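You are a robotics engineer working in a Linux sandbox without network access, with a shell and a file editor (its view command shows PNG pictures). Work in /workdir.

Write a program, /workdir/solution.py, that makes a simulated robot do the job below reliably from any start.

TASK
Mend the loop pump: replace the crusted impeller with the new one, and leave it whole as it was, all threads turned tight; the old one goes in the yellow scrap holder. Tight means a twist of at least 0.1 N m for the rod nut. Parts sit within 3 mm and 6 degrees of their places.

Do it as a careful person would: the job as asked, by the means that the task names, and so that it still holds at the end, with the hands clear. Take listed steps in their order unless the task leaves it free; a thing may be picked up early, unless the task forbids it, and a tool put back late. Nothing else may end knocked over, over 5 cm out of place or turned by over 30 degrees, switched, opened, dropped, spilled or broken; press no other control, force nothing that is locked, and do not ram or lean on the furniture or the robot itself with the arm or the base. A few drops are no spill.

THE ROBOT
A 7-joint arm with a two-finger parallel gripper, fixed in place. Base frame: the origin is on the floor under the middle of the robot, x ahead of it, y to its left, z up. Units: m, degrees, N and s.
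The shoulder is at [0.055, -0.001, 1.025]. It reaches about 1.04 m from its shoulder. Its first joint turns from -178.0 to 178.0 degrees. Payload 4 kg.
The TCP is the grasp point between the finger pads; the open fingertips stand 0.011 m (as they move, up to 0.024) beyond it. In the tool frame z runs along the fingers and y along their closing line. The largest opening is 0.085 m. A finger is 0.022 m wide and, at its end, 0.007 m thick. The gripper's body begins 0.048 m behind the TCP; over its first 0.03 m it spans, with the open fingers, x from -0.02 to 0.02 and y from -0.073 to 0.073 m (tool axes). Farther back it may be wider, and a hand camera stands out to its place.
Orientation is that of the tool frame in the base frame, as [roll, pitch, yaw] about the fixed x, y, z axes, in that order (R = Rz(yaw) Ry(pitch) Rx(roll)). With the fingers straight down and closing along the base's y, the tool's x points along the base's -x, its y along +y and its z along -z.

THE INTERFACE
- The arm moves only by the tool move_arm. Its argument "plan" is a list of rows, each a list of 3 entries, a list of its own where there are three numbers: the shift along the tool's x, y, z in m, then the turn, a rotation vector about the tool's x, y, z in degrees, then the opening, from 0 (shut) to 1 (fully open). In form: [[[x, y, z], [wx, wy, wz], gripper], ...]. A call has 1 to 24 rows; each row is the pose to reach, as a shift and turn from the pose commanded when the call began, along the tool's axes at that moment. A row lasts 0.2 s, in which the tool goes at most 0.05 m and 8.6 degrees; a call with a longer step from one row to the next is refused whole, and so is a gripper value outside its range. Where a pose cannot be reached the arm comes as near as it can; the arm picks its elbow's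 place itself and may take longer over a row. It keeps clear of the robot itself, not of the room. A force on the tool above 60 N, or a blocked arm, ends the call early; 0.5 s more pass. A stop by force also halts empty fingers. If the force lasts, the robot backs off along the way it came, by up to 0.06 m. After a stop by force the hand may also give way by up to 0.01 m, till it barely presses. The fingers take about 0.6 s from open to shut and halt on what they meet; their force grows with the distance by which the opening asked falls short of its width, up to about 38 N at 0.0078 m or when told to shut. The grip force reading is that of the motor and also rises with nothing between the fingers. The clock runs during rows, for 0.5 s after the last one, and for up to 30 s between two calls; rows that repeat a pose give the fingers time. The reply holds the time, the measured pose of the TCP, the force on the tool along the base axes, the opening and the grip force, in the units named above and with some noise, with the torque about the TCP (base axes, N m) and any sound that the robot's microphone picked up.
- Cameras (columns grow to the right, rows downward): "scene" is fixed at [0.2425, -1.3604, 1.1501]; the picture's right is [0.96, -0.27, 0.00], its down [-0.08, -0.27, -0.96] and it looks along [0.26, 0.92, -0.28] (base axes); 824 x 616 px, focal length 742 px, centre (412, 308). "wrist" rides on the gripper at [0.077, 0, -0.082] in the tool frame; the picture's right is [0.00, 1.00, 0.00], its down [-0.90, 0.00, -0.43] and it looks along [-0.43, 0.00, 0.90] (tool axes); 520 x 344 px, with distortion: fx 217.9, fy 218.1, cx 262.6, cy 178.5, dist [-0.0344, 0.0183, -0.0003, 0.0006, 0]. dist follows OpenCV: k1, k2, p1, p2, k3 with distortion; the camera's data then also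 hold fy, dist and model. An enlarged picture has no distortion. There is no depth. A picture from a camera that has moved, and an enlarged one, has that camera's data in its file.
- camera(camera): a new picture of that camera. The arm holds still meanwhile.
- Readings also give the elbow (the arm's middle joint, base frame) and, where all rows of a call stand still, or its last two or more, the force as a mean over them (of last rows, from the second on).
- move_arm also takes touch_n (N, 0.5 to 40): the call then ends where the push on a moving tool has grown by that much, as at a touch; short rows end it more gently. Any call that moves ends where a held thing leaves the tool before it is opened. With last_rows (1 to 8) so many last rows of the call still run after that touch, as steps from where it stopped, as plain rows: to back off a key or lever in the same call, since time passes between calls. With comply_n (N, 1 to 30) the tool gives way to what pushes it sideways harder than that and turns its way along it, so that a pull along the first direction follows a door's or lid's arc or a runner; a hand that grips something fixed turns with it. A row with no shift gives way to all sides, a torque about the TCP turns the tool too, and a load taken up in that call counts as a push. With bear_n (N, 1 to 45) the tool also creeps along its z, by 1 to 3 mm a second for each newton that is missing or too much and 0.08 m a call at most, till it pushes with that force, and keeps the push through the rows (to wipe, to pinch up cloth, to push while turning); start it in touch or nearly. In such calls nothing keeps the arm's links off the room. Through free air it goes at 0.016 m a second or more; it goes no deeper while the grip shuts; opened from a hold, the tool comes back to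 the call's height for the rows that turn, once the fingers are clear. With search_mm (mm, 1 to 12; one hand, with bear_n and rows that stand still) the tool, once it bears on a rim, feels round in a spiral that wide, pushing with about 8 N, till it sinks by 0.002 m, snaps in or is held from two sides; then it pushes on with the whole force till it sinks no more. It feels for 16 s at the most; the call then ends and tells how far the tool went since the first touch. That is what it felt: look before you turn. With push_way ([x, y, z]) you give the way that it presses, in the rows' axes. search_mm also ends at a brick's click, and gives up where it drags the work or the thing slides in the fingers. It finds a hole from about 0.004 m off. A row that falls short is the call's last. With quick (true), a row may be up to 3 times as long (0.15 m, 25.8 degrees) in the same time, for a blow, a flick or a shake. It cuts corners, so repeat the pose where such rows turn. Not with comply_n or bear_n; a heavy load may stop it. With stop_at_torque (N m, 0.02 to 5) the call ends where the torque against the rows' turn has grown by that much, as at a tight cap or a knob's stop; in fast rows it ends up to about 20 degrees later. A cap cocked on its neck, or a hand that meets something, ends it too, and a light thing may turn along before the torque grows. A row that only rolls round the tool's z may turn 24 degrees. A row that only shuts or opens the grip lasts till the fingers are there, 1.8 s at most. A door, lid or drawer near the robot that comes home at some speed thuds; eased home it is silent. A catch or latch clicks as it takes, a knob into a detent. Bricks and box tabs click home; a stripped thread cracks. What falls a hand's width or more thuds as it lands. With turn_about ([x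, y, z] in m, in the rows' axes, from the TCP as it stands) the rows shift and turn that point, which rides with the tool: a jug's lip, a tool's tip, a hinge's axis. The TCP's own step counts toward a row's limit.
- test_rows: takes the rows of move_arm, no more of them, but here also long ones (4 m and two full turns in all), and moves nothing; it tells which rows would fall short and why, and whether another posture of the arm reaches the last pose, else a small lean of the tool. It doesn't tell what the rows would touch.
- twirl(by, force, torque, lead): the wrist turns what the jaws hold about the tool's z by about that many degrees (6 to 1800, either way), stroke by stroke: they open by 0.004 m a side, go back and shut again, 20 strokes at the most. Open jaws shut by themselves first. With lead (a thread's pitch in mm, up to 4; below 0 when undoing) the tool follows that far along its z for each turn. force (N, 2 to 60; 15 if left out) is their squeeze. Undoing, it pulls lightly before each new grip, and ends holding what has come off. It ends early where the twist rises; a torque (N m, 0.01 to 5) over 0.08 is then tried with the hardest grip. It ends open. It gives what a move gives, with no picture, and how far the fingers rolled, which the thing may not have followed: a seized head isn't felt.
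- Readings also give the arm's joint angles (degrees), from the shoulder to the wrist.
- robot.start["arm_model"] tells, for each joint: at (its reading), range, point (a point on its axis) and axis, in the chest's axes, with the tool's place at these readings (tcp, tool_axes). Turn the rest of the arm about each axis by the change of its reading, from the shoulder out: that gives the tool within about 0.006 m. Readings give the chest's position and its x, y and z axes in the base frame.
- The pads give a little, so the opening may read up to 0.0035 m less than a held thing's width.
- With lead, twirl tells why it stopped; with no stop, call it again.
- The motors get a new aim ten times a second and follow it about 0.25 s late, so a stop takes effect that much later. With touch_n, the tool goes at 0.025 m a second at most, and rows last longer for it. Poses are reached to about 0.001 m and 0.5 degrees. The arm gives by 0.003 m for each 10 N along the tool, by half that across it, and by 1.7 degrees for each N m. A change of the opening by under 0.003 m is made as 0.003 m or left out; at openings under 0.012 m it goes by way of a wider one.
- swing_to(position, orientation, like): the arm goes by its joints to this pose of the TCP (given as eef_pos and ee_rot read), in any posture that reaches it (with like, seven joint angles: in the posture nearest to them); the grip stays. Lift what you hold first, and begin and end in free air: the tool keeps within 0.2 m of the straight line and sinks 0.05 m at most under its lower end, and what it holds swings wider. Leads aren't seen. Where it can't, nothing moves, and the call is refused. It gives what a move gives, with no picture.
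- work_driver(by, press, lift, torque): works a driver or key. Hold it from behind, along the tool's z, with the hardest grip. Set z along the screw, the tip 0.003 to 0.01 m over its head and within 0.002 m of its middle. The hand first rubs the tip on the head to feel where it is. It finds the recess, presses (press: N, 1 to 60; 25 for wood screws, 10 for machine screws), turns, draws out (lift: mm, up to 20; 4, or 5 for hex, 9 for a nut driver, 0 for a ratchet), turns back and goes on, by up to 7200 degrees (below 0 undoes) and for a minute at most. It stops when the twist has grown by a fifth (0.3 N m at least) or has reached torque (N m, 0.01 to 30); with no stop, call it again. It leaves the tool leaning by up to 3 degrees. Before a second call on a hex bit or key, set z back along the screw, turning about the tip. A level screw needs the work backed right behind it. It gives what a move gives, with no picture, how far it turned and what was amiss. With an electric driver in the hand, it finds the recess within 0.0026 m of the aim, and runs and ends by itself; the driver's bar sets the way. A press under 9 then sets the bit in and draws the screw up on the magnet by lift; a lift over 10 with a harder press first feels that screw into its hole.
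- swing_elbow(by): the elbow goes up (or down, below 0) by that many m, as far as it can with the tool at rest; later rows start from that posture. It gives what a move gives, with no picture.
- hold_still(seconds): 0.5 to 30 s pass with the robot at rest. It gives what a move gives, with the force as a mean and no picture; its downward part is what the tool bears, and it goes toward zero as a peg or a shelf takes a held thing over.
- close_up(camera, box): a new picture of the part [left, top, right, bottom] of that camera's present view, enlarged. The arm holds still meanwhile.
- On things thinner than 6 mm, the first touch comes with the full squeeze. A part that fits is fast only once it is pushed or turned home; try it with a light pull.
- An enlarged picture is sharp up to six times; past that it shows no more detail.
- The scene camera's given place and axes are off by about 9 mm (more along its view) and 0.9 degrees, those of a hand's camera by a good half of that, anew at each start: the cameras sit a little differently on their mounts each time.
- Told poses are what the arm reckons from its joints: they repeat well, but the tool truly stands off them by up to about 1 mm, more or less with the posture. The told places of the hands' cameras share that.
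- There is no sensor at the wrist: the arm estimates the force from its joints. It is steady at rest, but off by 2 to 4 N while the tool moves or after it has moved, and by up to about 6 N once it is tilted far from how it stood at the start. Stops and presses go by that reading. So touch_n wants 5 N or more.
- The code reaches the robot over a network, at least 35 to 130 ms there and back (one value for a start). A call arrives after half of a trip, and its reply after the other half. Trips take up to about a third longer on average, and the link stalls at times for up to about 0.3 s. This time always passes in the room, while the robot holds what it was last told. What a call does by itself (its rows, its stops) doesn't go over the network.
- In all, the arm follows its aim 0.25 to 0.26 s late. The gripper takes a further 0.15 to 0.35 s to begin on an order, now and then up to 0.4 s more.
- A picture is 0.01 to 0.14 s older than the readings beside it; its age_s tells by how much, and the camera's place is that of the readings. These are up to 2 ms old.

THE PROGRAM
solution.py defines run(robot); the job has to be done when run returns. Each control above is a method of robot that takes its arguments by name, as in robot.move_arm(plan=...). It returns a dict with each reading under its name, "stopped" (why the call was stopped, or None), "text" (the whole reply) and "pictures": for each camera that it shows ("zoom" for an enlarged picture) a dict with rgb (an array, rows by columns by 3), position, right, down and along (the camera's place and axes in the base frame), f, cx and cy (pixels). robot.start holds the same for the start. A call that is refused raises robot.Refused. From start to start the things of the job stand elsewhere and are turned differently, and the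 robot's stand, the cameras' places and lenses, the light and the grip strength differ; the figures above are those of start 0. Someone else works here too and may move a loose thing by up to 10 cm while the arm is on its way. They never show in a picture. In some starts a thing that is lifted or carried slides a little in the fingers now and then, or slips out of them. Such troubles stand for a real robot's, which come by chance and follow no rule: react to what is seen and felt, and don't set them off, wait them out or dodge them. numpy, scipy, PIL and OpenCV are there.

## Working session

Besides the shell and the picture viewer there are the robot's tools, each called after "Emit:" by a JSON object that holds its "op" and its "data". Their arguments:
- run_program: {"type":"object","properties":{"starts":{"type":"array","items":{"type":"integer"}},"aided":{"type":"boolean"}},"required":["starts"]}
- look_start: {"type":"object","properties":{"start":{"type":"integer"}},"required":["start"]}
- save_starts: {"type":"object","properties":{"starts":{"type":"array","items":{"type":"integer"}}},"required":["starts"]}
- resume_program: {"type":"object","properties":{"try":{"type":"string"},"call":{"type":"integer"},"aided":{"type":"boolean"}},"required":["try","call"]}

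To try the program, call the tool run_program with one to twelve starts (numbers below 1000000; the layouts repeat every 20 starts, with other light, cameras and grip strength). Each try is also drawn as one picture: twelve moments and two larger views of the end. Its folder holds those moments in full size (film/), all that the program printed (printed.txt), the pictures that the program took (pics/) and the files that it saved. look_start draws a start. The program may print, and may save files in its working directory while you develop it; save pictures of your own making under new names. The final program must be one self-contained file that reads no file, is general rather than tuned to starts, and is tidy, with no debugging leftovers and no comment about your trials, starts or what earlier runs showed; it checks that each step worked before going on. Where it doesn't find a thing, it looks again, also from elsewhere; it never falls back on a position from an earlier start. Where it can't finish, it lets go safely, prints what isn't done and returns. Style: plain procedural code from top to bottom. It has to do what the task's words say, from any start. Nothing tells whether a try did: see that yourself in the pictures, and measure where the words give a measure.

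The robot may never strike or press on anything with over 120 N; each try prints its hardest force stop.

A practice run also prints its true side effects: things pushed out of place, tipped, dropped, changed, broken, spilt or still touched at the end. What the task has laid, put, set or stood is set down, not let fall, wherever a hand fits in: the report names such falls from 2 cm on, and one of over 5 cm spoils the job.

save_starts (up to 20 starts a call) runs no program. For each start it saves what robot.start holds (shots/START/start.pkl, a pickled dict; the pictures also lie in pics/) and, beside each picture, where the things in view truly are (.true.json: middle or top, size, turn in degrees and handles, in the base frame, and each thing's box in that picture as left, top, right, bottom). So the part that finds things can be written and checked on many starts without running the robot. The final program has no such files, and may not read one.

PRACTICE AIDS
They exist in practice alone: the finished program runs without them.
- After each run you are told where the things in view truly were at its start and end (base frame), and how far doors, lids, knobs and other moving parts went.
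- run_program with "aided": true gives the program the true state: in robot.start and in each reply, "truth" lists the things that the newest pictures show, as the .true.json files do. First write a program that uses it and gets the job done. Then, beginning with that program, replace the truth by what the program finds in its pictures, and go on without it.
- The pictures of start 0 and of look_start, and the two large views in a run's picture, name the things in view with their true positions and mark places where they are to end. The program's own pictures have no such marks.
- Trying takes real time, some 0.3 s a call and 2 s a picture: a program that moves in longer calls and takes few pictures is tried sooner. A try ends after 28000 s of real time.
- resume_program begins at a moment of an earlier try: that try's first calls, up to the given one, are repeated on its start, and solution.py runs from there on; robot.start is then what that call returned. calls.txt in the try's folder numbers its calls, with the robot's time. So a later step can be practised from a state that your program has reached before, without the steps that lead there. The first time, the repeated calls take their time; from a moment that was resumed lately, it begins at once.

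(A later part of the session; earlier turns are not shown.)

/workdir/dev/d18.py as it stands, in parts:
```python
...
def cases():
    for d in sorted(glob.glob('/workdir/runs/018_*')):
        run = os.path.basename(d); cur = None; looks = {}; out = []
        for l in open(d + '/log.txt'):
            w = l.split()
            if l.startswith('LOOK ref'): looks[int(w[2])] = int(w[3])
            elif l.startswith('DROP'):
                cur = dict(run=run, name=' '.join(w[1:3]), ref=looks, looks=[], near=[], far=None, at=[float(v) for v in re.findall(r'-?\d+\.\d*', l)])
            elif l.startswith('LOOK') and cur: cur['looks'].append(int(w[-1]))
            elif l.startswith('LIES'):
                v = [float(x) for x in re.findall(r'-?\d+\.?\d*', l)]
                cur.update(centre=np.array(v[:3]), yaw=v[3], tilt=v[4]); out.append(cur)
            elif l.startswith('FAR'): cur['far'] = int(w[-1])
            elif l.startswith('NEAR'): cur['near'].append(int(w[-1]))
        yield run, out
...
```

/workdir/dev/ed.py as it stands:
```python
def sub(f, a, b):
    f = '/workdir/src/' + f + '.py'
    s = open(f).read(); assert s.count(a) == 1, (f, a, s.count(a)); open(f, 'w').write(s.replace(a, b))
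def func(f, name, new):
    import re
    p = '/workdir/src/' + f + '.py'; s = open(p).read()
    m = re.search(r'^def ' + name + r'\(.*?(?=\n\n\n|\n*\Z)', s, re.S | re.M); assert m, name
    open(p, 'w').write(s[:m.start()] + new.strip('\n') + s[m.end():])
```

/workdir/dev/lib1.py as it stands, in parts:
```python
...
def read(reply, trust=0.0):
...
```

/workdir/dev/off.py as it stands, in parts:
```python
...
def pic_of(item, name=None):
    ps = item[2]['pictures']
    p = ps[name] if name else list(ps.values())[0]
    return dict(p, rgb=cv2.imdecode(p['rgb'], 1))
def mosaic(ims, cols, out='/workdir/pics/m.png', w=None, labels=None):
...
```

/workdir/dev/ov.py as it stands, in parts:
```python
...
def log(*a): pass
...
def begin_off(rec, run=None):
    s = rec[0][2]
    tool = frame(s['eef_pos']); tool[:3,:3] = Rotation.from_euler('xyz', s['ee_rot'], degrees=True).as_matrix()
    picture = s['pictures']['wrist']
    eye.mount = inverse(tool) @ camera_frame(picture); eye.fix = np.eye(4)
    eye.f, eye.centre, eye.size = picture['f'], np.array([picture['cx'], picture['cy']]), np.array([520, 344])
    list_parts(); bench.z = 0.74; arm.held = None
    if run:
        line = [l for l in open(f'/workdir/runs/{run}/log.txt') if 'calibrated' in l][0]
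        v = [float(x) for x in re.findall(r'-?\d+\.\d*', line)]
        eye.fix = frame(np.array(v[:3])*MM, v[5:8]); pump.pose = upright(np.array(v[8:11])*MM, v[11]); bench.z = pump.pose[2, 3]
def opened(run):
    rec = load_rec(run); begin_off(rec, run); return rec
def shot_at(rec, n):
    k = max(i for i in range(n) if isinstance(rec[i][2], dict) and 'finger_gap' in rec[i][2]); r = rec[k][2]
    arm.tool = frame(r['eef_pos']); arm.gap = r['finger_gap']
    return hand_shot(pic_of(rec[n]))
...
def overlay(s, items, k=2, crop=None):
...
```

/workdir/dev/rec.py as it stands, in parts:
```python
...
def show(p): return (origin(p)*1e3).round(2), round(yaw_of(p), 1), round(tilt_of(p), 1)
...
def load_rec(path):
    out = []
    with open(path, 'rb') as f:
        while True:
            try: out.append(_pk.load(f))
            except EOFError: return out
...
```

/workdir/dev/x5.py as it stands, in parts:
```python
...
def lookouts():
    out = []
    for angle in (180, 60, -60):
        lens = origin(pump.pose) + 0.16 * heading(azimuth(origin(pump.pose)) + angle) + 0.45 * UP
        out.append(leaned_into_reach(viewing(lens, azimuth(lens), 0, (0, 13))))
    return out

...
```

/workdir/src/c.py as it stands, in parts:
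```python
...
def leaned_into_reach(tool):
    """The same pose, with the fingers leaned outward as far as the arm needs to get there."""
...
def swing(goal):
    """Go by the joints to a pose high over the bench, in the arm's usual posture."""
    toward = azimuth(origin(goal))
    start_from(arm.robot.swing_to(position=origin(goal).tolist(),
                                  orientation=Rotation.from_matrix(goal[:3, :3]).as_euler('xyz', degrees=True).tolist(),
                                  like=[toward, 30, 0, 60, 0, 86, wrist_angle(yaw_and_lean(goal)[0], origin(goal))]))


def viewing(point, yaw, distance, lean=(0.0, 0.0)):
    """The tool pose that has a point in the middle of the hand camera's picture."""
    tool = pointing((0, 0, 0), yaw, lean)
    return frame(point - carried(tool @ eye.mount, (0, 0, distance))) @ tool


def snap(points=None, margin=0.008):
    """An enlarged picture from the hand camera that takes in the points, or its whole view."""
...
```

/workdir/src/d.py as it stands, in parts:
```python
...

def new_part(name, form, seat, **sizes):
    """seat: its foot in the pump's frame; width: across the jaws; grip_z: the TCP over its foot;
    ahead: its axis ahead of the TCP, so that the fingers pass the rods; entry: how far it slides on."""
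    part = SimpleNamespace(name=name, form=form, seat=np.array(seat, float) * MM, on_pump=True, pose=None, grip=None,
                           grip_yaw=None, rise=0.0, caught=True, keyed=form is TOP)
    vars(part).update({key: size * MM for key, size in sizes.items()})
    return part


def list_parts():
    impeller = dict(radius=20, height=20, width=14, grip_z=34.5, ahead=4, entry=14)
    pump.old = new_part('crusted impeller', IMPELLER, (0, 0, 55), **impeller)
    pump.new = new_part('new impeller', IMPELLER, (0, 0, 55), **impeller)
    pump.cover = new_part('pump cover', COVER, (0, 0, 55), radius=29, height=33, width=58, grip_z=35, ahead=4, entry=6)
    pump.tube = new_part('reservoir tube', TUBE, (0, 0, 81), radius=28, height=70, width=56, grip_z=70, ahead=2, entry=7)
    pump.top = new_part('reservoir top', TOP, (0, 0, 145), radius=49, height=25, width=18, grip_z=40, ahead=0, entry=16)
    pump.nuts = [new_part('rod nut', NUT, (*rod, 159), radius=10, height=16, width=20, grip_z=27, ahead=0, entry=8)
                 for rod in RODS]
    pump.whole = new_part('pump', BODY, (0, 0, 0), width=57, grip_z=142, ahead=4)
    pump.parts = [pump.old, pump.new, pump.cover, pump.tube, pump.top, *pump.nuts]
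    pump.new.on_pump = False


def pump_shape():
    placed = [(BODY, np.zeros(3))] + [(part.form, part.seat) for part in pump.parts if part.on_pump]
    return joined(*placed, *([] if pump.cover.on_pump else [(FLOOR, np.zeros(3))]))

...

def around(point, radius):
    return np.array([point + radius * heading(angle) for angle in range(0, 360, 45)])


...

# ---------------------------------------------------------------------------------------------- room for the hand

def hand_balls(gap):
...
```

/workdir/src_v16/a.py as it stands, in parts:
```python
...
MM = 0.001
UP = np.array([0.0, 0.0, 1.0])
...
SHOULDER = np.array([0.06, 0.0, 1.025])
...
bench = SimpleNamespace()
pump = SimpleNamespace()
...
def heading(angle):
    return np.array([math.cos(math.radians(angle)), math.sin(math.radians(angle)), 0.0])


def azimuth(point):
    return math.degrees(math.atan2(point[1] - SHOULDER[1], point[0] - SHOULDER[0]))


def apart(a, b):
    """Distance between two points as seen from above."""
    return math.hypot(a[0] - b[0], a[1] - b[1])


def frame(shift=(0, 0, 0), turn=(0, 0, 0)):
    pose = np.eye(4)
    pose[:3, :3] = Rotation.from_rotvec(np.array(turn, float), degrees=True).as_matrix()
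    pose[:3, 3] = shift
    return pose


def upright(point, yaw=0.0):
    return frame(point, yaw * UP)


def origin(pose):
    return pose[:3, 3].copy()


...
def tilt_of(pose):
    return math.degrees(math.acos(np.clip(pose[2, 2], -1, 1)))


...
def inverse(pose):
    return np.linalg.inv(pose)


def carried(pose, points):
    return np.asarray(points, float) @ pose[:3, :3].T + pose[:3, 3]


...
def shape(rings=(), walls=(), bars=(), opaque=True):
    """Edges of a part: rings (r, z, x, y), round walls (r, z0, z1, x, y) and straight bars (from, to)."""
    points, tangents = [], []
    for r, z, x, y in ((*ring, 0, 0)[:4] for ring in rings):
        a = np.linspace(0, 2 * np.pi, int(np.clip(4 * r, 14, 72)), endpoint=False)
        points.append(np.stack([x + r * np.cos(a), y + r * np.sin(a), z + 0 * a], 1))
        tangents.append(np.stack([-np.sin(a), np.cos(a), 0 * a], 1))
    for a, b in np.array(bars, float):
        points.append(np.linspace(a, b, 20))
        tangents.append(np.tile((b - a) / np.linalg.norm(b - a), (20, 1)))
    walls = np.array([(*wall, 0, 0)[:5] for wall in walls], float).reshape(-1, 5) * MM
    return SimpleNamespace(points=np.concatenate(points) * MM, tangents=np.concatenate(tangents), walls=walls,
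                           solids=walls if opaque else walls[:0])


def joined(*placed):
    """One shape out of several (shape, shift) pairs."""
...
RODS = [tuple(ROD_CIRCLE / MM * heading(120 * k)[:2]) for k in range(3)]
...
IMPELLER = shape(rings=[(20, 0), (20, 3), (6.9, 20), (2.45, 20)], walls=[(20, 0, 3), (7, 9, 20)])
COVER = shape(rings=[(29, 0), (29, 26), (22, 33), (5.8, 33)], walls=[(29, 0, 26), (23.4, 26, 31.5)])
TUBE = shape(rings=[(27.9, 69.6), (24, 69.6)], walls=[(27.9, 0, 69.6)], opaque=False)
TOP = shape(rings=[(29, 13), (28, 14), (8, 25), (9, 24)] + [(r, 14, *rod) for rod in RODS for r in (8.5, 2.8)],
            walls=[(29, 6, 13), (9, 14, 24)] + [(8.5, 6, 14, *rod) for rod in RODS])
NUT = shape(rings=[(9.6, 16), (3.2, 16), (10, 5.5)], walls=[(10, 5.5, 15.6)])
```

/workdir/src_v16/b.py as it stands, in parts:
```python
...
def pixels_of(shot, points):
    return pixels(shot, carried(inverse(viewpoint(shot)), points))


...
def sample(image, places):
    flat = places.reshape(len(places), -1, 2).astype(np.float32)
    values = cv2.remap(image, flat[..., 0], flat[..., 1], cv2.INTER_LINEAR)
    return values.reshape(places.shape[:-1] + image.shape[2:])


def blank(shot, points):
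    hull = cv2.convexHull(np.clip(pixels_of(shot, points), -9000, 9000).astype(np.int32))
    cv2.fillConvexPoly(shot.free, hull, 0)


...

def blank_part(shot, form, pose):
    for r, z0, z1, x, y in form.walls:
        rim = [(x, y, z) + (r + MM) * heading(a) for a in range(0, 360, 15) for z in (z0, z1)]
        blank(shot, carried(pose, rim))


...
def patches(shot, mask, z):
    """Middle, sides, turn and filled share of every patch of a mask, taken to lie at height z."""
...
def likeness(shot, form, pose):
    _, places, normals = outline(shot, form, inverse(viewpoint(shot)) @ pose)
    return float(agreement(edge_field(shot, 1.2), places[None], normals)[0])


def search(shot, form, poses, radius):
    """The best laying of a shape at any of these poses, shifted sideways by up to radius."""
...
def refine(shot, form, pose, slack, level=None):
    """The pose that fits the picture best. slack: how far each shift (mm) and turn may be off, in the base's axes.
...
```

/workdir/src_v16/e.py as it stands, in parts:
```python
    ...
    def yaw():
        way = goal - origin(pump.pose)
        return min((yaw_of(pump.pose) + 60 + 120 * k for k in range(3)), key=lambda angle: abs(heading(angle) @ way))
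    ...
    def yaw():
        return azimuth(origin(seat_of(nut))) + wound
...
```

View /workdir/pics/m.png

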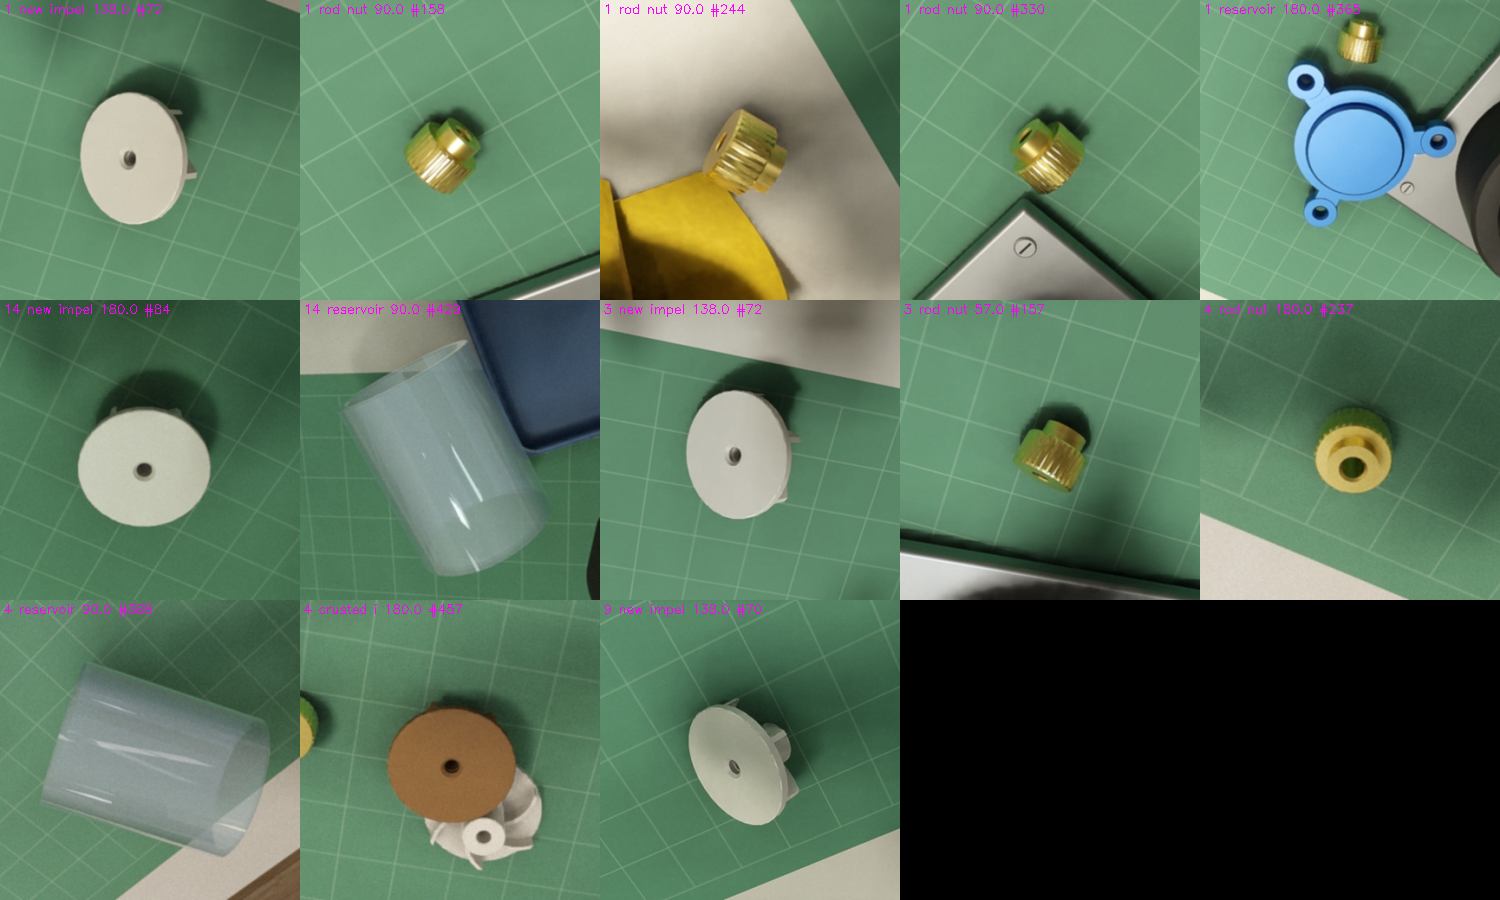

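```bash
cd /workdir && cat > dev/p.py <<'EOF'
from ed import *
sub('a', '''NUT = shape(rings=[(9.6, 16), (3.2, 16), (10, 5.5)], walls=[(10, 5.5, 15.6)])
''', '''NUT = shape(rings=[(9.6, 16), (3.2, 16), (10, 5.5)], walls=[(10, 5.5, 15.6)])
IMPELLER_FOOT = shape(rings=[(3.3, 0)])
COVER_FOOT = shape(rings=[(24, 0)])
TUBE_FOOT = shape(rings=[(27.9, 0), (24, 0)])
TOP_FOOT = shape(rings=[(29, 6), (23.3, 0)] + [(r, 6, *rod) for rod in RODS for r in (8.5, 4.2)], walls=[(23.3, 0, 6)])
NUT_FOOT = shape(rings=[(6.1, 0), (3.2, 0)], walls=[(6.1, 0, 5.5)])
''')
func('d', 'new_part', '''
def new_part(name, form, foot, seat, tilts, girth, **sizes):
    """foot: the edges that show when it has fallen over; seat: its place in the pump's frame; tilts: how it can lie;
    girth: width and heights of its widest round; width: across the jaws in its usual grip; grip_z: the TCP's height
    in it; ahead: its axis ahead of the TCP, so that the fingers pass the rods; entry: how far it slides on."""
    part = SimpleNamespace(name=name, form=form, all_round=joined((form, np.zeros(3)), (foot, np.zeros(3))),
                           seat=np.array(seat, float) * MM, tilts=tilts, girth=np.array(girth) * MM, keyed=form is TOP,
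                           on_pump=True, fallen=False, pose=None, grip=None, grip_yaw=None, rise=0.0, caught=True)
    vars(part).update({key: size * MM for key, size in sizes.items()})
    return part
''')
func('d', 'list_parts', '''
def list_parts():
    pump.old, pump.new = (new_part(name, IMPELLER, IMPELLER_FOOT, (0, 0, 55), (0, 90, 138, 180), (40, 0, 3),
                                   radius=20, height=20, width=14, grip_z=34.5, ahead=4, entry=14)
                          for name in ('crusted impeller', 'new impeller'))
    pump.cover = new_part('pump cover', COVER, COVER_FOOT, (0, 0, 55), (0, 90, 180), (58, 10, 22),
                          radius=29, height=33, width=58, grip_z=35, ahead=4, entry=6)
    pump.tube = new_part('reservoir tube', TUBE, TUBE_FOOT, (0, 0, 81), (0, 90), (56, 32, 44),
                         radius=28, height=70, width=56, grip_z=70, ahead=2, entry=7)
    pump.top = new_part('reservoir top', TOP, TOP_FOOT, (0, 0, 145), (0, 180), (58, 6, 13),
                        radius=49, height=25, width=18, grip_z=40, ahead=0, entry=16)
    pump.nuts = [new_part('rod nut', NUT, NUT_FOOT, (*rod, 159), (0, 57, 90, 180), (20, 6, 15.5),
                          radius=10, height=16, width=20, grip_z=27, ahead=0, entry=8) for rod in RODS]
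    pump.whole = SimpleNamespace(name='pump', seat=np.zeros(3), width=0.057, grip_z=0.142, ahead=0.004, on_pump=True)
    pump.parts = [pump.old, pump.new, pump.cover, pump.tube, pump.top, *pump.nuts]
    pump.new.on_pump = False
''')
sub('d', '''def around(point''', '''def middle_of(part, pose):
    return carried(pose, part.height / 2 * UP)


def resting(part, point, yaw, tilt):
    """The pose in which a part lies with its middle over a point of its floor, tipped by tilt toward yaw."""
    pose = frame(turn=yaw * UP) @ frame(turn=(0, tilt, 0))
    lowest = carried(pose, part.all_round.points)[:, 2].min()
    return frame(point - (*middle_of(part, pose)[:2], lowest)) @ pose


def fit_fallen(shot, part, point, radius):
    """Pose and likeness of a part that lies near a point in any way that it can."""
    fits = []
    for tilt in part.tilts:
        yaws = range(0, 360, 15) if tilt % 180 else range(0, 120, 6) if part.keyed else (0,)
        pose = search(shot, part.all_round, [resting(part, point, yaw, tilt) for yaw in yaws], radius)
        pose = refine(shot, part.all_round, pose, np.array([3, 3, 0, 0, 0, 8 * (len(yaws) > 1)]))
        fits.append((pose, likeness(shot, part.all_round, pose)))
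    log('    fits', [round(s, 2) for _, s in fits])
    return max(fits, key=lambda fit: fit[1])


def around(point''')
sub('d', '''# ---------------------------------------------------------------------------------------------- room for the hand
''', '''def remember_bench():
    """Picture the bench from three places round the pump, so that a lost part can be told by what has changed."""
    bench.lookouts = []
    for side in (180, 60, -60):
        lens = origin(pump.pose) + 0.16 * heading(azimuth(origin(pump.pose)) + side) + 0.45 * UP
        post = leaned_into_reach(viewing(lens, azimuth(lens), 0, (0, 13)))
        swing(post)
        bench.lookouts.append((post, snap()))


def changes(before, shot, part):
    """The patches of about a part's size in which two pictures from one place differ, save for known things."""
    blank(shot, np.concatenate([around(carried(pump.pose, z * UP), 0.05) for z in (0.03, 0.176)]))
    for other in pump.parts:
        if other is not part and not other.on_pump:
            blank_part(shot, other.all_round, other.pose, 0.004)
    change = abs(shot.smooth * np.median(before.smooth / (shot.smooth + 1e-3), axis=(0, 1)) - before.smooth).max(2)
    mask = cv2.morphologyEx((change > 20).astype(np.uint8) * shot.free * before.free, cv2.MORPH_OPEN, np.ones((3, 3)))
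    size = max(2 * part.radius, part.height)
    found = [patch for patch in patches(shot, cv2.dilate(mask, np.ones((3, 3))), bench.z + part.height / 2)
             if patch.sides.max() > 0.6 * size and apart(patch.middle, SHOULDER) < 1.0]
    return sorted(found, key=lambda patch: abs(math.log(patch.sides.prod() * patch.fill / size ** 2)))


# ---------------------------------------------------------------------------------------------- room for the hand
''')
func('b', 'blank_part', '''
def blank_part(shot, form, pose, margin=MM):
    for r, z0, z1, x, y in form.walls:
        rim = [(x, y, z) + (r + margin) * heading(a) for a in range(0, 360, 15) for z in (z0, z1)]
        blank(shot, carried(pose, rim))
''')
sub('a', 'SimpleNamespace(points=np.concatenate(points) * MM', 'SimpleNamespace(points=np.concatenate(points) * MM')
EOF
cd dev && python3 p.py && cat > t13.py <<'EOF'
from d18 import *
import ov
L = []
ov.log = lambda *a: L.append(a)
ims, labs = [], []
for run, cs in cases():
    rec = opened(run)
    lines = [l for l in open(f'/workdir/runs/{run}/log.txt') if l.startswith('  pump (')]
    v = [float(x) for x in re.findall(r'-?\d+\.\d*', lines[2])]; pump.pose = upright(np.array(v[:3])*MM, v[3])
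    order = [pump.new, *pump.nuts, pump.top, pump.tube, pump.cover, pump.old]
    for part, c in zip(order, cs):
        part.on_pump = False; part.pose = upright((5, 5, 0))
        if c['centre'][2] < 0.7: continue
        ranks = []
        for k, n in enumerate(c['looks']):
            ps = changes(shot_at(rec, c['ref'][k]), shot_at(rec, n), part)
            d = [apart(p.middle, c['centre']) for p in ps]
            i = int(np.argmin(d)) if d else -1
            ranks.append(f'{i}/{len(ps)}:{d[i]*1e3:.0f}' if d and d[i] < 0.05 else f'-/{len(ps)}')
        res = []
        for n, rad in [(c['far'], 0.02)] + [(n, 0.015) for n in c['near']]:
            if n is None: continue
            s = shot_at(rec, n); L.clear()
            pose, score = fit_fallen(s, part, np.array([*(c['centre'][:2] + (0.005, -0.004)), bench.z]), rad)
            ok = abs(tilt_of(pose) - c['tilt']) < 12 and apart(middle_of(part, pose), c['centre']) < 0.006 + 0.008*part.keyed
            sc = sorted(L[0][1])[::-1]
            res.append(f"{'' if ok else 'BAD%d ' % tilt_of(pose)}{sc[0]:.2f}/{sc[1]:.2f}")
            if not ok: ims.append(overlay(s, [(part.all_round, pose)], 1, 300)); labs.append(f"{run[9:]} #{n} {c['tilt']}")
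            if ok or part.pose[0, 3] > 4: part.pose = pose
        print(run[9:], part.name[-6:], int(c['tilt']), *ranks, '|', *res)
if ims: mosaic(ims[:20], 5, labels=labs)
EOF
time python3 t13.py
```

```text
1 peller 138 -/20 5/26:4 2/21:3 | BAD0 0.00/0.00 0.90/0.33 0.85/0.39
1 od nut 90 -/11 8/30:1 16/27:1 | BAD180 0.01/0.00 0.59/0.42 0.57/0.45
1 od nut 90 10/14:23 7/15:4 -/1 | BAD0 0.61/0.60 0.59/0.36 BAD0 0.56/0.37
1 od nut 90 -/9 8/16:5 5/13:10 | BAD0 0.00/0.00 0.56/0.44 0.50/0.44
1 ir top 180 0/2:7 0/11:18 0/2:27 | 0.60/0.36 0.79/0.57 0.83/0.58
1 r tube 90 -/0 0/10:18 0/12:10 |
1  cover 0 -/14 10/22:17 4/20:18 | BAD0 0.00/0.00 0.76/0.48 0.86/0.59
1 peller 0 0/5:5 0/10:6 -/27 | 0.81/0.58 0.81/0.51 0.81/0.57
14 peller 180 0/2:1 5/25:3 1/2:3 | 0.94/0.72 0.96/0.53 0.98/0.61
14 od nut 90 1/3:3 -/5 1/5:2 | 0.57/0.42 0.55/0.43 0.61/0.42
14 od nut 90 1/2:4 17/21:1 3/5:2 | 0.47/0.34 0.52/0.43 0.53/0.40
14 od nut 0 1/2:3 4/21:8 0/2:2 | 0.88/0.68 0.86/0.75 0.99/0.68
14 ir top 4 0/1:9 -/0 0/3:19 | 0.79/0.57 0.78/0.58 0.83/0.60
14 r tube 90 -/3 0/22:9 0/3:2 | BAD0 0.00/0.00 BAD89 0.25/0.13 BAD89 0.18/0.10
14  cover 0 0/2:5 0/4:5 0/7:11 | 0.82/0.76 0.84/0.59 0.87/0.57
14 peller 0 0/5:1 0/5:3 -/10 | 0.81/0.63 0.79/0.45 0.86/0.57
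2 peller 0 -/19 0/11:1 1/21:4 | BAD0 0.09/0.07 0.84/0.44 0.95/0.60
2 od nut 90 10/20:2 5/14:1 -/2 | BAD0 0.45/0.44 0.62/0.53 0.58/0.39
2 od nut 0 7/21:3 0/8:5 11/22:2 | 0.94/0.67 0.89/0.65 0.98/0.68
2 od nut 0 3/5:4 12/27:5 5/24:8 | 0.88/0.63 0.88/0.64 0.97/0.68
2 ir top 0 1/3:33 0/5:6 0/5:10 | 0.79/0.59 0.75/0.49 0.86/0.62
2 r tube 0 -/4 0/5:6 0/3:3 | BAD89 0.21/0.19 0.58/0.22 0.70/0.34
2  cover 0 -/20 0/9:3 5/18:7 | BAD0 0.00/0.00 0.88/0.65 0.93/0.56
2 peller 0 0/5:9 0/2:4 -/22 | 0.78/0.51 0.80/0.50 0.85/0.48Traceback (most recent call last):
  File "/workdir/dev/t13.py", line 9, in <module>
    v = [float(x) for x in re.findall(r'-?\d+\.\d*', lines[2])]; pump.pose = upright(np.array(v[:3])*MM, v[3])
                                                     ~~~~~^^^
IndexError: list index out of range

real	0m58.918s
user	0m55.915s
sys	0m3.113s
```

```bash
cd /workdir/dev && cat > t14.py <<'EOF'
from d18 import *
C = dict(cases())
ims = []
rec = opened('018_start1'); cs = C['018_start1']
for c, k in ((cs[0], 0), (cs[0], 1), (cs[2], 2)):
    a, b = shot_at(rec, c['ref'][k]), shot_at(rec, c['looks'][k])
    print(show(inverse(a.told) @ b.told), rec[c['ref'][k]-1][2]['joint angles'], rec[c['looks'][k]-1][2]['joint angles'])
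    ims.append(b.rgb); ims.append(np.clip(abs(a.smooth - b.smooth).max(2)*5, 0, 255).astype(np.uint8))
ims = ims[0::2] + ims[1::2]
for run, i, part in (('018_start1', 1, pump.nuts[0]), ('018_start14', 2, pump.nuts[0]), ('018_start14', 5, pump.tube)):
    rec = opened(run); c = C[run][i]; s = shot_at(rec, c['near'][0])
    pose, score = fit_fallen(s, part, np.array([*c['centre'][:2], bench.z]), 0.01)
    k = 3 if part.form is NUT else 1
    ims.append(overlay(s, [(part.all_round, pose)], k, 346))
mosaic(ims, 3)
EOF
python3 t14.py
```

```text
(array([-0.31,  0.84, -0.49]), 0.0, array([-0.1, -0.5])) [-91.5, -14.1, -33.2, 108.8, -11.2, 70.8, 15.7] [-91.7, -14.5, -33.1, 109.1, -11.7, 70.4, 16.1]
(array([-0.78, -0.2 ,  0.05]), 0.2, array([ 0.3, -0. ])) [-27.4, 23.2, 8.2, 70.1, -4.2, 73.8, 3.4] [-27.5, 23.2, 7.5, 70.1, -3.5, 73.7, 2.8]
(array([-0.04,  0.02, -0.05]), 0.0, array([0., 0.])) [-51.2, 23.4, 12.3, 70.0, -6.1, 74.3, 4.7] [-51.3, 23.4, 12.2, 69.9, -6.1, 74.4, 4.6]
```

View /workdir/pics/m.png

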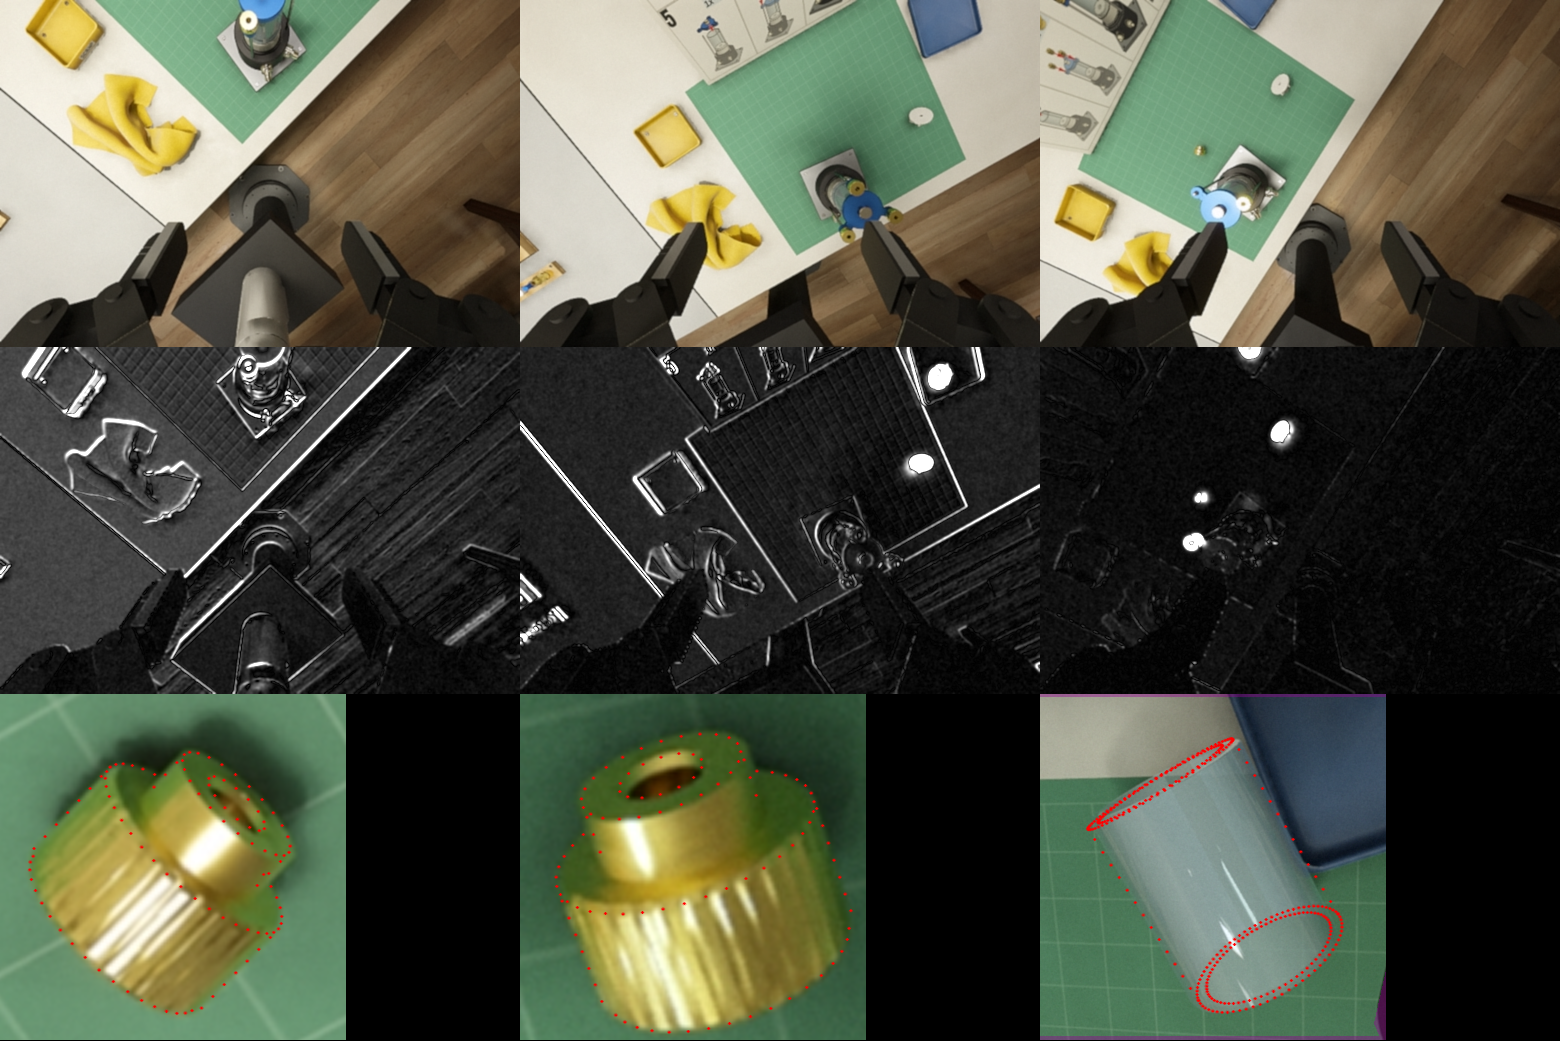

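```bash
cd /workdir && cat > dev/p.py <<'EOF'
from ed import *
import re
s = open('/workdir/src/a.py').read()
s = s[:s.index('IMPELLER_FOOT')] + '''
# The same parts with the edges that show only when they have fallen over.
LOOSE_IMPELLER = shape(rings=[(20, 0), (20, 3), (6.9, 20), (2.45, 20), (3.3, 0)], walls=[(20, 0, 3), (7, 9, 20)])
LOOSE_COVER = shape(rings=[(29, 0), (24, 0), (29, 26), (22, 33), (5.8, 33)], walls=[(29, 0, 26), (23.4, 26, 31.5)])
LOOSE_TUBE = shape(rings=[(27.9, 0), (27.9, 69.6)], walls=[(27.9, z, z + 23.2) for z in (0, 23.2, 46.4)], opaque=False)
LOOSE_TOP = joined((TOP, np.zeros(3)), (shape(rings=[(29, 6), (23.3, 0)] + [(r, 6, *rod) for rod in RODS for r in (8.5, 4.2)],
                                              walls=[(23.3, 0, 6)]), np.zeros(3)))
LOOSE_NUT = shape(rings=[(9.6, 16), (3.2, 16), (10, 5.5), (6.1, 0), (3.2, 0)], walls=[(10, 5.5, 15.6), (6.1, 0, 5.5)],
                  bars=[(10 * heading(angle) + 7 * UP, 10 * heading(angle) + 14.5 * UP) for angle in range(0, 360, 30)])

'''
open('/workdir/src/a.py', 'w').write(s)
sub('a', '''        points.append(np.linspace(a, b, 20))
        tangents.append(np.tile((b - a) / np.linalg.norm(b - a), (20, 1)))''', '''        length = np.linalg.norm(b - a)
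        points.append(np.linspace(a, b, min(int(length), 20)))
        tangents.append(np.tile((b - a) / length, (len(points[-1]), 1)))''')
s = open('/workdir/src/d.py').read()
s = re.sub(r'(\w+)_FOOT', r'LOOSE_\1', s)
s = s.replace('name, form, foot, seat', 'name, form, loose_form, seat').replace('all_round=joined((form, np.zeros(3)), (foot, np.zeros(3))),', 'loose_form=loose_form,').replace('all_round', 'loose_form')
s = s.replace('"""foot: the edges that show when it has fallen over; seat: its place', '"""seat: its foot')
open('/workdir/src/d.py', 'w').write(s)
func('d', 'fit_fallen', '''
def fit_fallen(shot, part, point, radius):
    """Pose and likeness of a part that lies near a point in any way that it can."""
    fits, step = [], 0.3 / max(2 * part.radius, part.height)
    for tilt in part.tilts:
        yaws = np.arange(0, 360 if tilt % 180 else 120 if part.keyed else 1, step)
        pose = search(shot, part.loose_form, [resting(part, point, yaw, tilt) for yaw in yaws], radius)
        pose = refine(shot, part.loose_form, pose, np.array([3, 3, 0, 0, 0, step * (len(yaws) > 1)]))
        fits.append((pose, likeness(shot, part.loose_form, pose)))
    log('    fits', [round(s, 2) for _, s in fits])
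    return max(fits, key=lambda fit: fit[1])
''')
func('d', 'remember_bench', '''
def remember_bench():
    """Picture the bench from three places round the pump, so that a lost part can be told by what has changed."""
    bench.lookouts, toward = [], azimuth(origin(pump.pose))
    for ahead, aside in ((0.1, 0), (-0.05, 0.17), (-0.05, -0.17)):
        lens = origin(pump.pose) + ahead * heading(toward) + aside * heading(toward + 90) + 0.44 * UP
        post = leaned_into_reach(viewing(lens, azimuth(lens), 0, (0, 23)))
        swing(post)
        bench.lookouts.append((post, snap()))
''')
func('d', 'changes', '''
def changes(before, shot, part):
    """The patches in which two pictures from one place differ, save for known things; those nearest to a part's size first."""
    blank(shot, np.concatenate([around(carried(pump.pose, z * UP), 0.05) for z in (0.03, 0.176)]))
    for other in pump.parts:
        if other is not part and not other.on_pump:
            blank_part(shot, other.loose_form, other.pose, 0.004)
    now, near = shot.smooth * np.median((before.smooth + 1) / (shot.smooth + 1), axis=(0, 1)), np.ones((5, 5))
    change = np.maximum(now - cv2.dilate(before.smooth, near), cv2.erode(before.smooth, near) - now).max(2)
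    mask = cv2.morphologyEx((change > 14).astype(np.uint8) * shot.free * before.free, cv2.MORPH_OPEN, np.ones((2, 2)))
    found = patches(shot, cv2.dilate(mask, near), bench.z + part.height / 2)
    area = (2 * part.radius + 0.01) * (max(2 * part.radius, part.height) + 0.01)
    return sorted((patch for patch in found if apart(patch.middle, SHOULDER) < 1.0),
                  key=lambda patch: abs(math.log(patch.sides.prod() * patch.fill / area)))
''')
EOF
cd dev && python3 p.py && sed -i 's/all_round/loose_form/g; s/lines\[2\]/lines[min(2, len(lines)-1)]/' t13.py t14.py && time python3 t13.py
```

```text
1 peller 138 -/1 0/2:2 0/3:2 | BAD0 0.00/0.00 0.90/0.33 0.85/0.39
1 od nut 90 -/1 0/3:4 0/4:4 | BAD180 0.01/0.00 0.63/0.49 0.60/0.39
1 od nut 90 0/1:3 1/4:4 -/3 | 0.63/0.55 0.64/0.36 0.55/0.41
1 od nut 90 -/1 1/5:5 0/4:4 | BAD0 0.00/0.00 0.59/0.44 0.59/0.37
1 ir top 180 0/3:10 0/5:18 0/7:25 | 0.67/0.45 0.79/0.57 0.83/0.58
1 r tube 90 -/3 0/7:8 0/6:13 |
1  cover 0 -/3 1/8:9 1/8:10 | BAD0 0.00/0.00 0.76/0.48 0.86/0.59
1 peller 0 0/3:22 0/10:3 3/9:33 | 0.81/0.58 0.81/0.51 0.81/0.57
14 peller 180 0/1:2 0/3:3 0/2:3 | 0.94/0.72 0.96/0.54 0.98/0.61
14 od nut 90 1/2:3 -/2 0/3:3 | 0.61/0.32 0.56/0.45 0.60/0.38
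14 od nut 90 0/3:4 1/3:3 2/3:7 | 0.52/0.37 0.59/0.48 0.53/0.28
14 od nut 0 1/4:3 0/3:8 0/4:2 | 0.67/0.56 0.67/0.58 0.66/0.51
14 ir top 4 0/5:13 -/3 0/5:20 | 0.79/0.57 0.78/0.61 0.83/0.60
14 r tube 90 -/8 0/5:6 0/7:2 | BAD0 0.00/0.00 0.46/0.23 0.45/0.13
14  cover 0 0/7:9 0/4:8 0/6:10 | 0.82/0.76 0.84/0.59 0.87/0.57
14 peller 0 1/8:3 0/5:2 -/6 | 0.81/0.63 0.79/0.45 0.86/0.57
2 peller 0 -/0 0/2:2 0/2:6 | BAD0 0.09/0.07 0.84/0.44 0.95/0.60
2 od nut 90 0/1:6 0/2:4 -/1 | 0.61/0.35 0.63/0.56 0.59/0.42
2 od nut 0 0/2:5 0/3:5 1/3:6 | 0.66/0.51 0.68/0.51 0.64/0.50
2 od nut 0 0/1:24 1/2:9 0/2:6 | 0.68/0.55 0.68/0.52 0.65/0.49
2 ir top 0 0/2:36 0/3:5 0/3:18 | 0.79/0.59 0.75/0.53 0.86/0.63
2 r tube 0 -/2 0/3:8 0/4:7 | BAD89 0.30/0.14 0.54/0.23 0.57/0.37
2  cover 0 -/7 0/3:3 0/4:9 | BAD0 0.00/0.00 0.88/0.65 0.93/0.56
2 peller 0 0/2:30 0/5:17 3/6:16 | 0.78/0.51 0.80/0.50 0.85/0.48
3 peller 138 -/0 0/2:0 0/2:2 | BAD0 0.00/0.00 0.87/0.32 0.82/0.47
3 od nut 57 -/0 0/3:3 1/3:2 | BAD0 0.00/0.00 0.57/0.36 0.57/0.31
4 peller 0 0/1:3 0/2:1 0/2:3 | 0.87/0.62 0.82/0.41 0.91/0.49
4 od nut 0 0/1:5 0/2:3 -/1 | 0.70/0.57 0.69/0.53 0.64/0.48
4 od nut 180 1/2:4 0/2:5 1/2:7 | BAD0 0.59/0.47 0.54/0.45 BAD0 0.66/0.54
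4 od nut 0 0/3:3 -/1 0/2:5 | 0.67/0.51 0.66/0.52 0.64/0.50
4 ir top 0 0/3:15 0/2:10 0/3:19 | 0.84/0.60 0.80/0.57 0.84/0.62
4 r tube 90 0/10:5 -/2 0/4:11 | 0.57/0.16 0.53/0.18 0.40/0.11
4  cover 0 0/6:8 0/3:17 -/6 | 0.86/0.73 0.82/0.61 0.91/0.61
4 peller 180 1/7:7 2/5:20 0/5:13 | 0.86/0.72 0.83/0.60 0.84/0.49
6 peller 0 -/3 0/3:6 0/1:7 | BAD0 0.00/0.00 0.89/0.44 0.94/0.53
8 peller 0 0/1:6 0/2:5 1/2:8 | 0.84/0.62 0.83/0.37 0.93/0.52
8 od nut 90 -/0 0/2:4 1/2:6 | BAD0 0.00/0.00 0.64/0.45 0.61/0.32
8 ir top 0 0/1:24 0/3:20 -/6 | 0.81/0.58 0.77/0.57 0.86/0.64
8 r tube 90 2/3:34 0/4:10 0/7:14 | BAD89 0.38/0.26 0.63/0.23 0.50/0.17
8  cover 180 -/4 0/5:40 0/7:39 |
8 peller 0 0/4:7 0/6:4 0/8:9 | 0.80/0.67 0.73/0.42 0.86/0.47
9 peller 138 0/1:5 0/2:5 0/2:4 | 0.96/0.71 0.81/0.28 0.88/0.50
9 od nut 0 0/1:6 0/3:4 -/2 | 0.67/0.54 0.64/0.50 0.65/0.50
9 od nut 0 0/2:6 -/2 1/3:5 | 0.65/0.50 0.69/0.48 0.67/0.51
9 od nut 0 0/1:5 -/2 1/4:5 | 0.66/0.50 0.69/0.53 0.64/0.47
9 ir top 10 0/1:6 -/2 0/4:6 | 0.66/0.47 0.55/0.45 0.76/0.56
9 r tube 90 0/5:9 0/3:7 0/7:13 | 0.61/0.14 0.59/0.20 0.44/0.15
9  cover 0 0/6:17 3/5:31 0/10:9 | 0.87/0.76 0.87/0.64 0.94/0.65
9 peller 0 0/6:37 0/4:3 0/9:15 | 0.84/0.64 0.80/0.48 0.83/0.58
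real	2m35.837s
user	2m35.594s
sys	0m6.508s
```

```bash
cd /workdir/dev && cat > t14.py <<'EOF'
from d18 import *
C = dict(cases())
ims = []; labs = []
for run, i, views, tilts in (('018_start4', 2, (0, 1), (0, 180)), ('018_start4', 1, (0, 1), (0, 180)), ('018_start2', 1, (0,), (57, 90)), ('018_start3', 1, (0,), (57, 90))):
    rec = opened(run); c = C[run][i]; part = pump.nuts[0]
    for v in views:
        s = shot_at(rec, c['near'][v])
        for t in tilts:
            part.tilts = (t,)
            pose, score = fit_fallen(s, part, np.array([*c['centre'][:2], bench.z]), 0.01)
            ims.append(overlay(s, [(part.loose_form, pose)], 2, 260)); labs.append(f"{c['tilt']} as {t}: {score:.2f}")
mosaic(ims, 6, labels=labs)
EOF
python3 t14.py
```

```text
(no output)
```

View /workdir/pics/m.png

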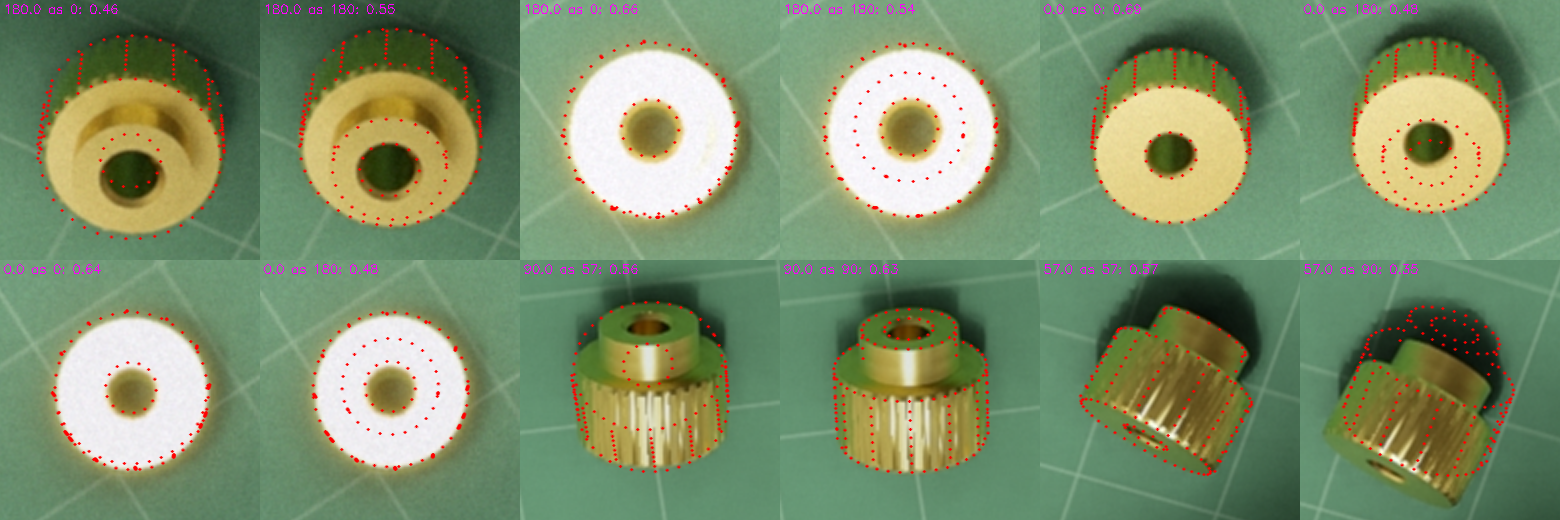

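```bash
cd /workdir/dev && cat > t15.py <<'EOF'
from ov import *
ims = []
for run in ('018_start1', '018_start9'):
    rec = opened(run)
    ns = [n for n, it in enumerate(rec[:90]) if it[0] == 'close_up']
    looks = [int(l.split()[-1]) for l in open(f'/workdir/runs/{run}/log.txt') if l.startswith('LOOK ref')]
    s = shot_at(rec, looks[0])
    g = np.arange(-0.11, 0.11, 0.0005)
    P = np.stack(np.meshgrid(g, -g, [0.027]), -1)[:, :, 0]
    im = sample(s.rgb, pixels_of(s, carried(pump.pose, P)))
    for v in range(-100, 101, 20):
        k = int((v + 110)*2); im[k, ::4] = (255, 0, 0); im[::4, k] = (255, 0, 0)
    ims.append(im)
rec = load_rec('016_start23'); ims.append(cv2.resize(rec and pic_of(rec[0], 'scene')['rgb'][200:420, 330:550], (440, 440)))
mosaic(ims, 3)
EOF
python3 t15.py
```

```text
(no output)
```

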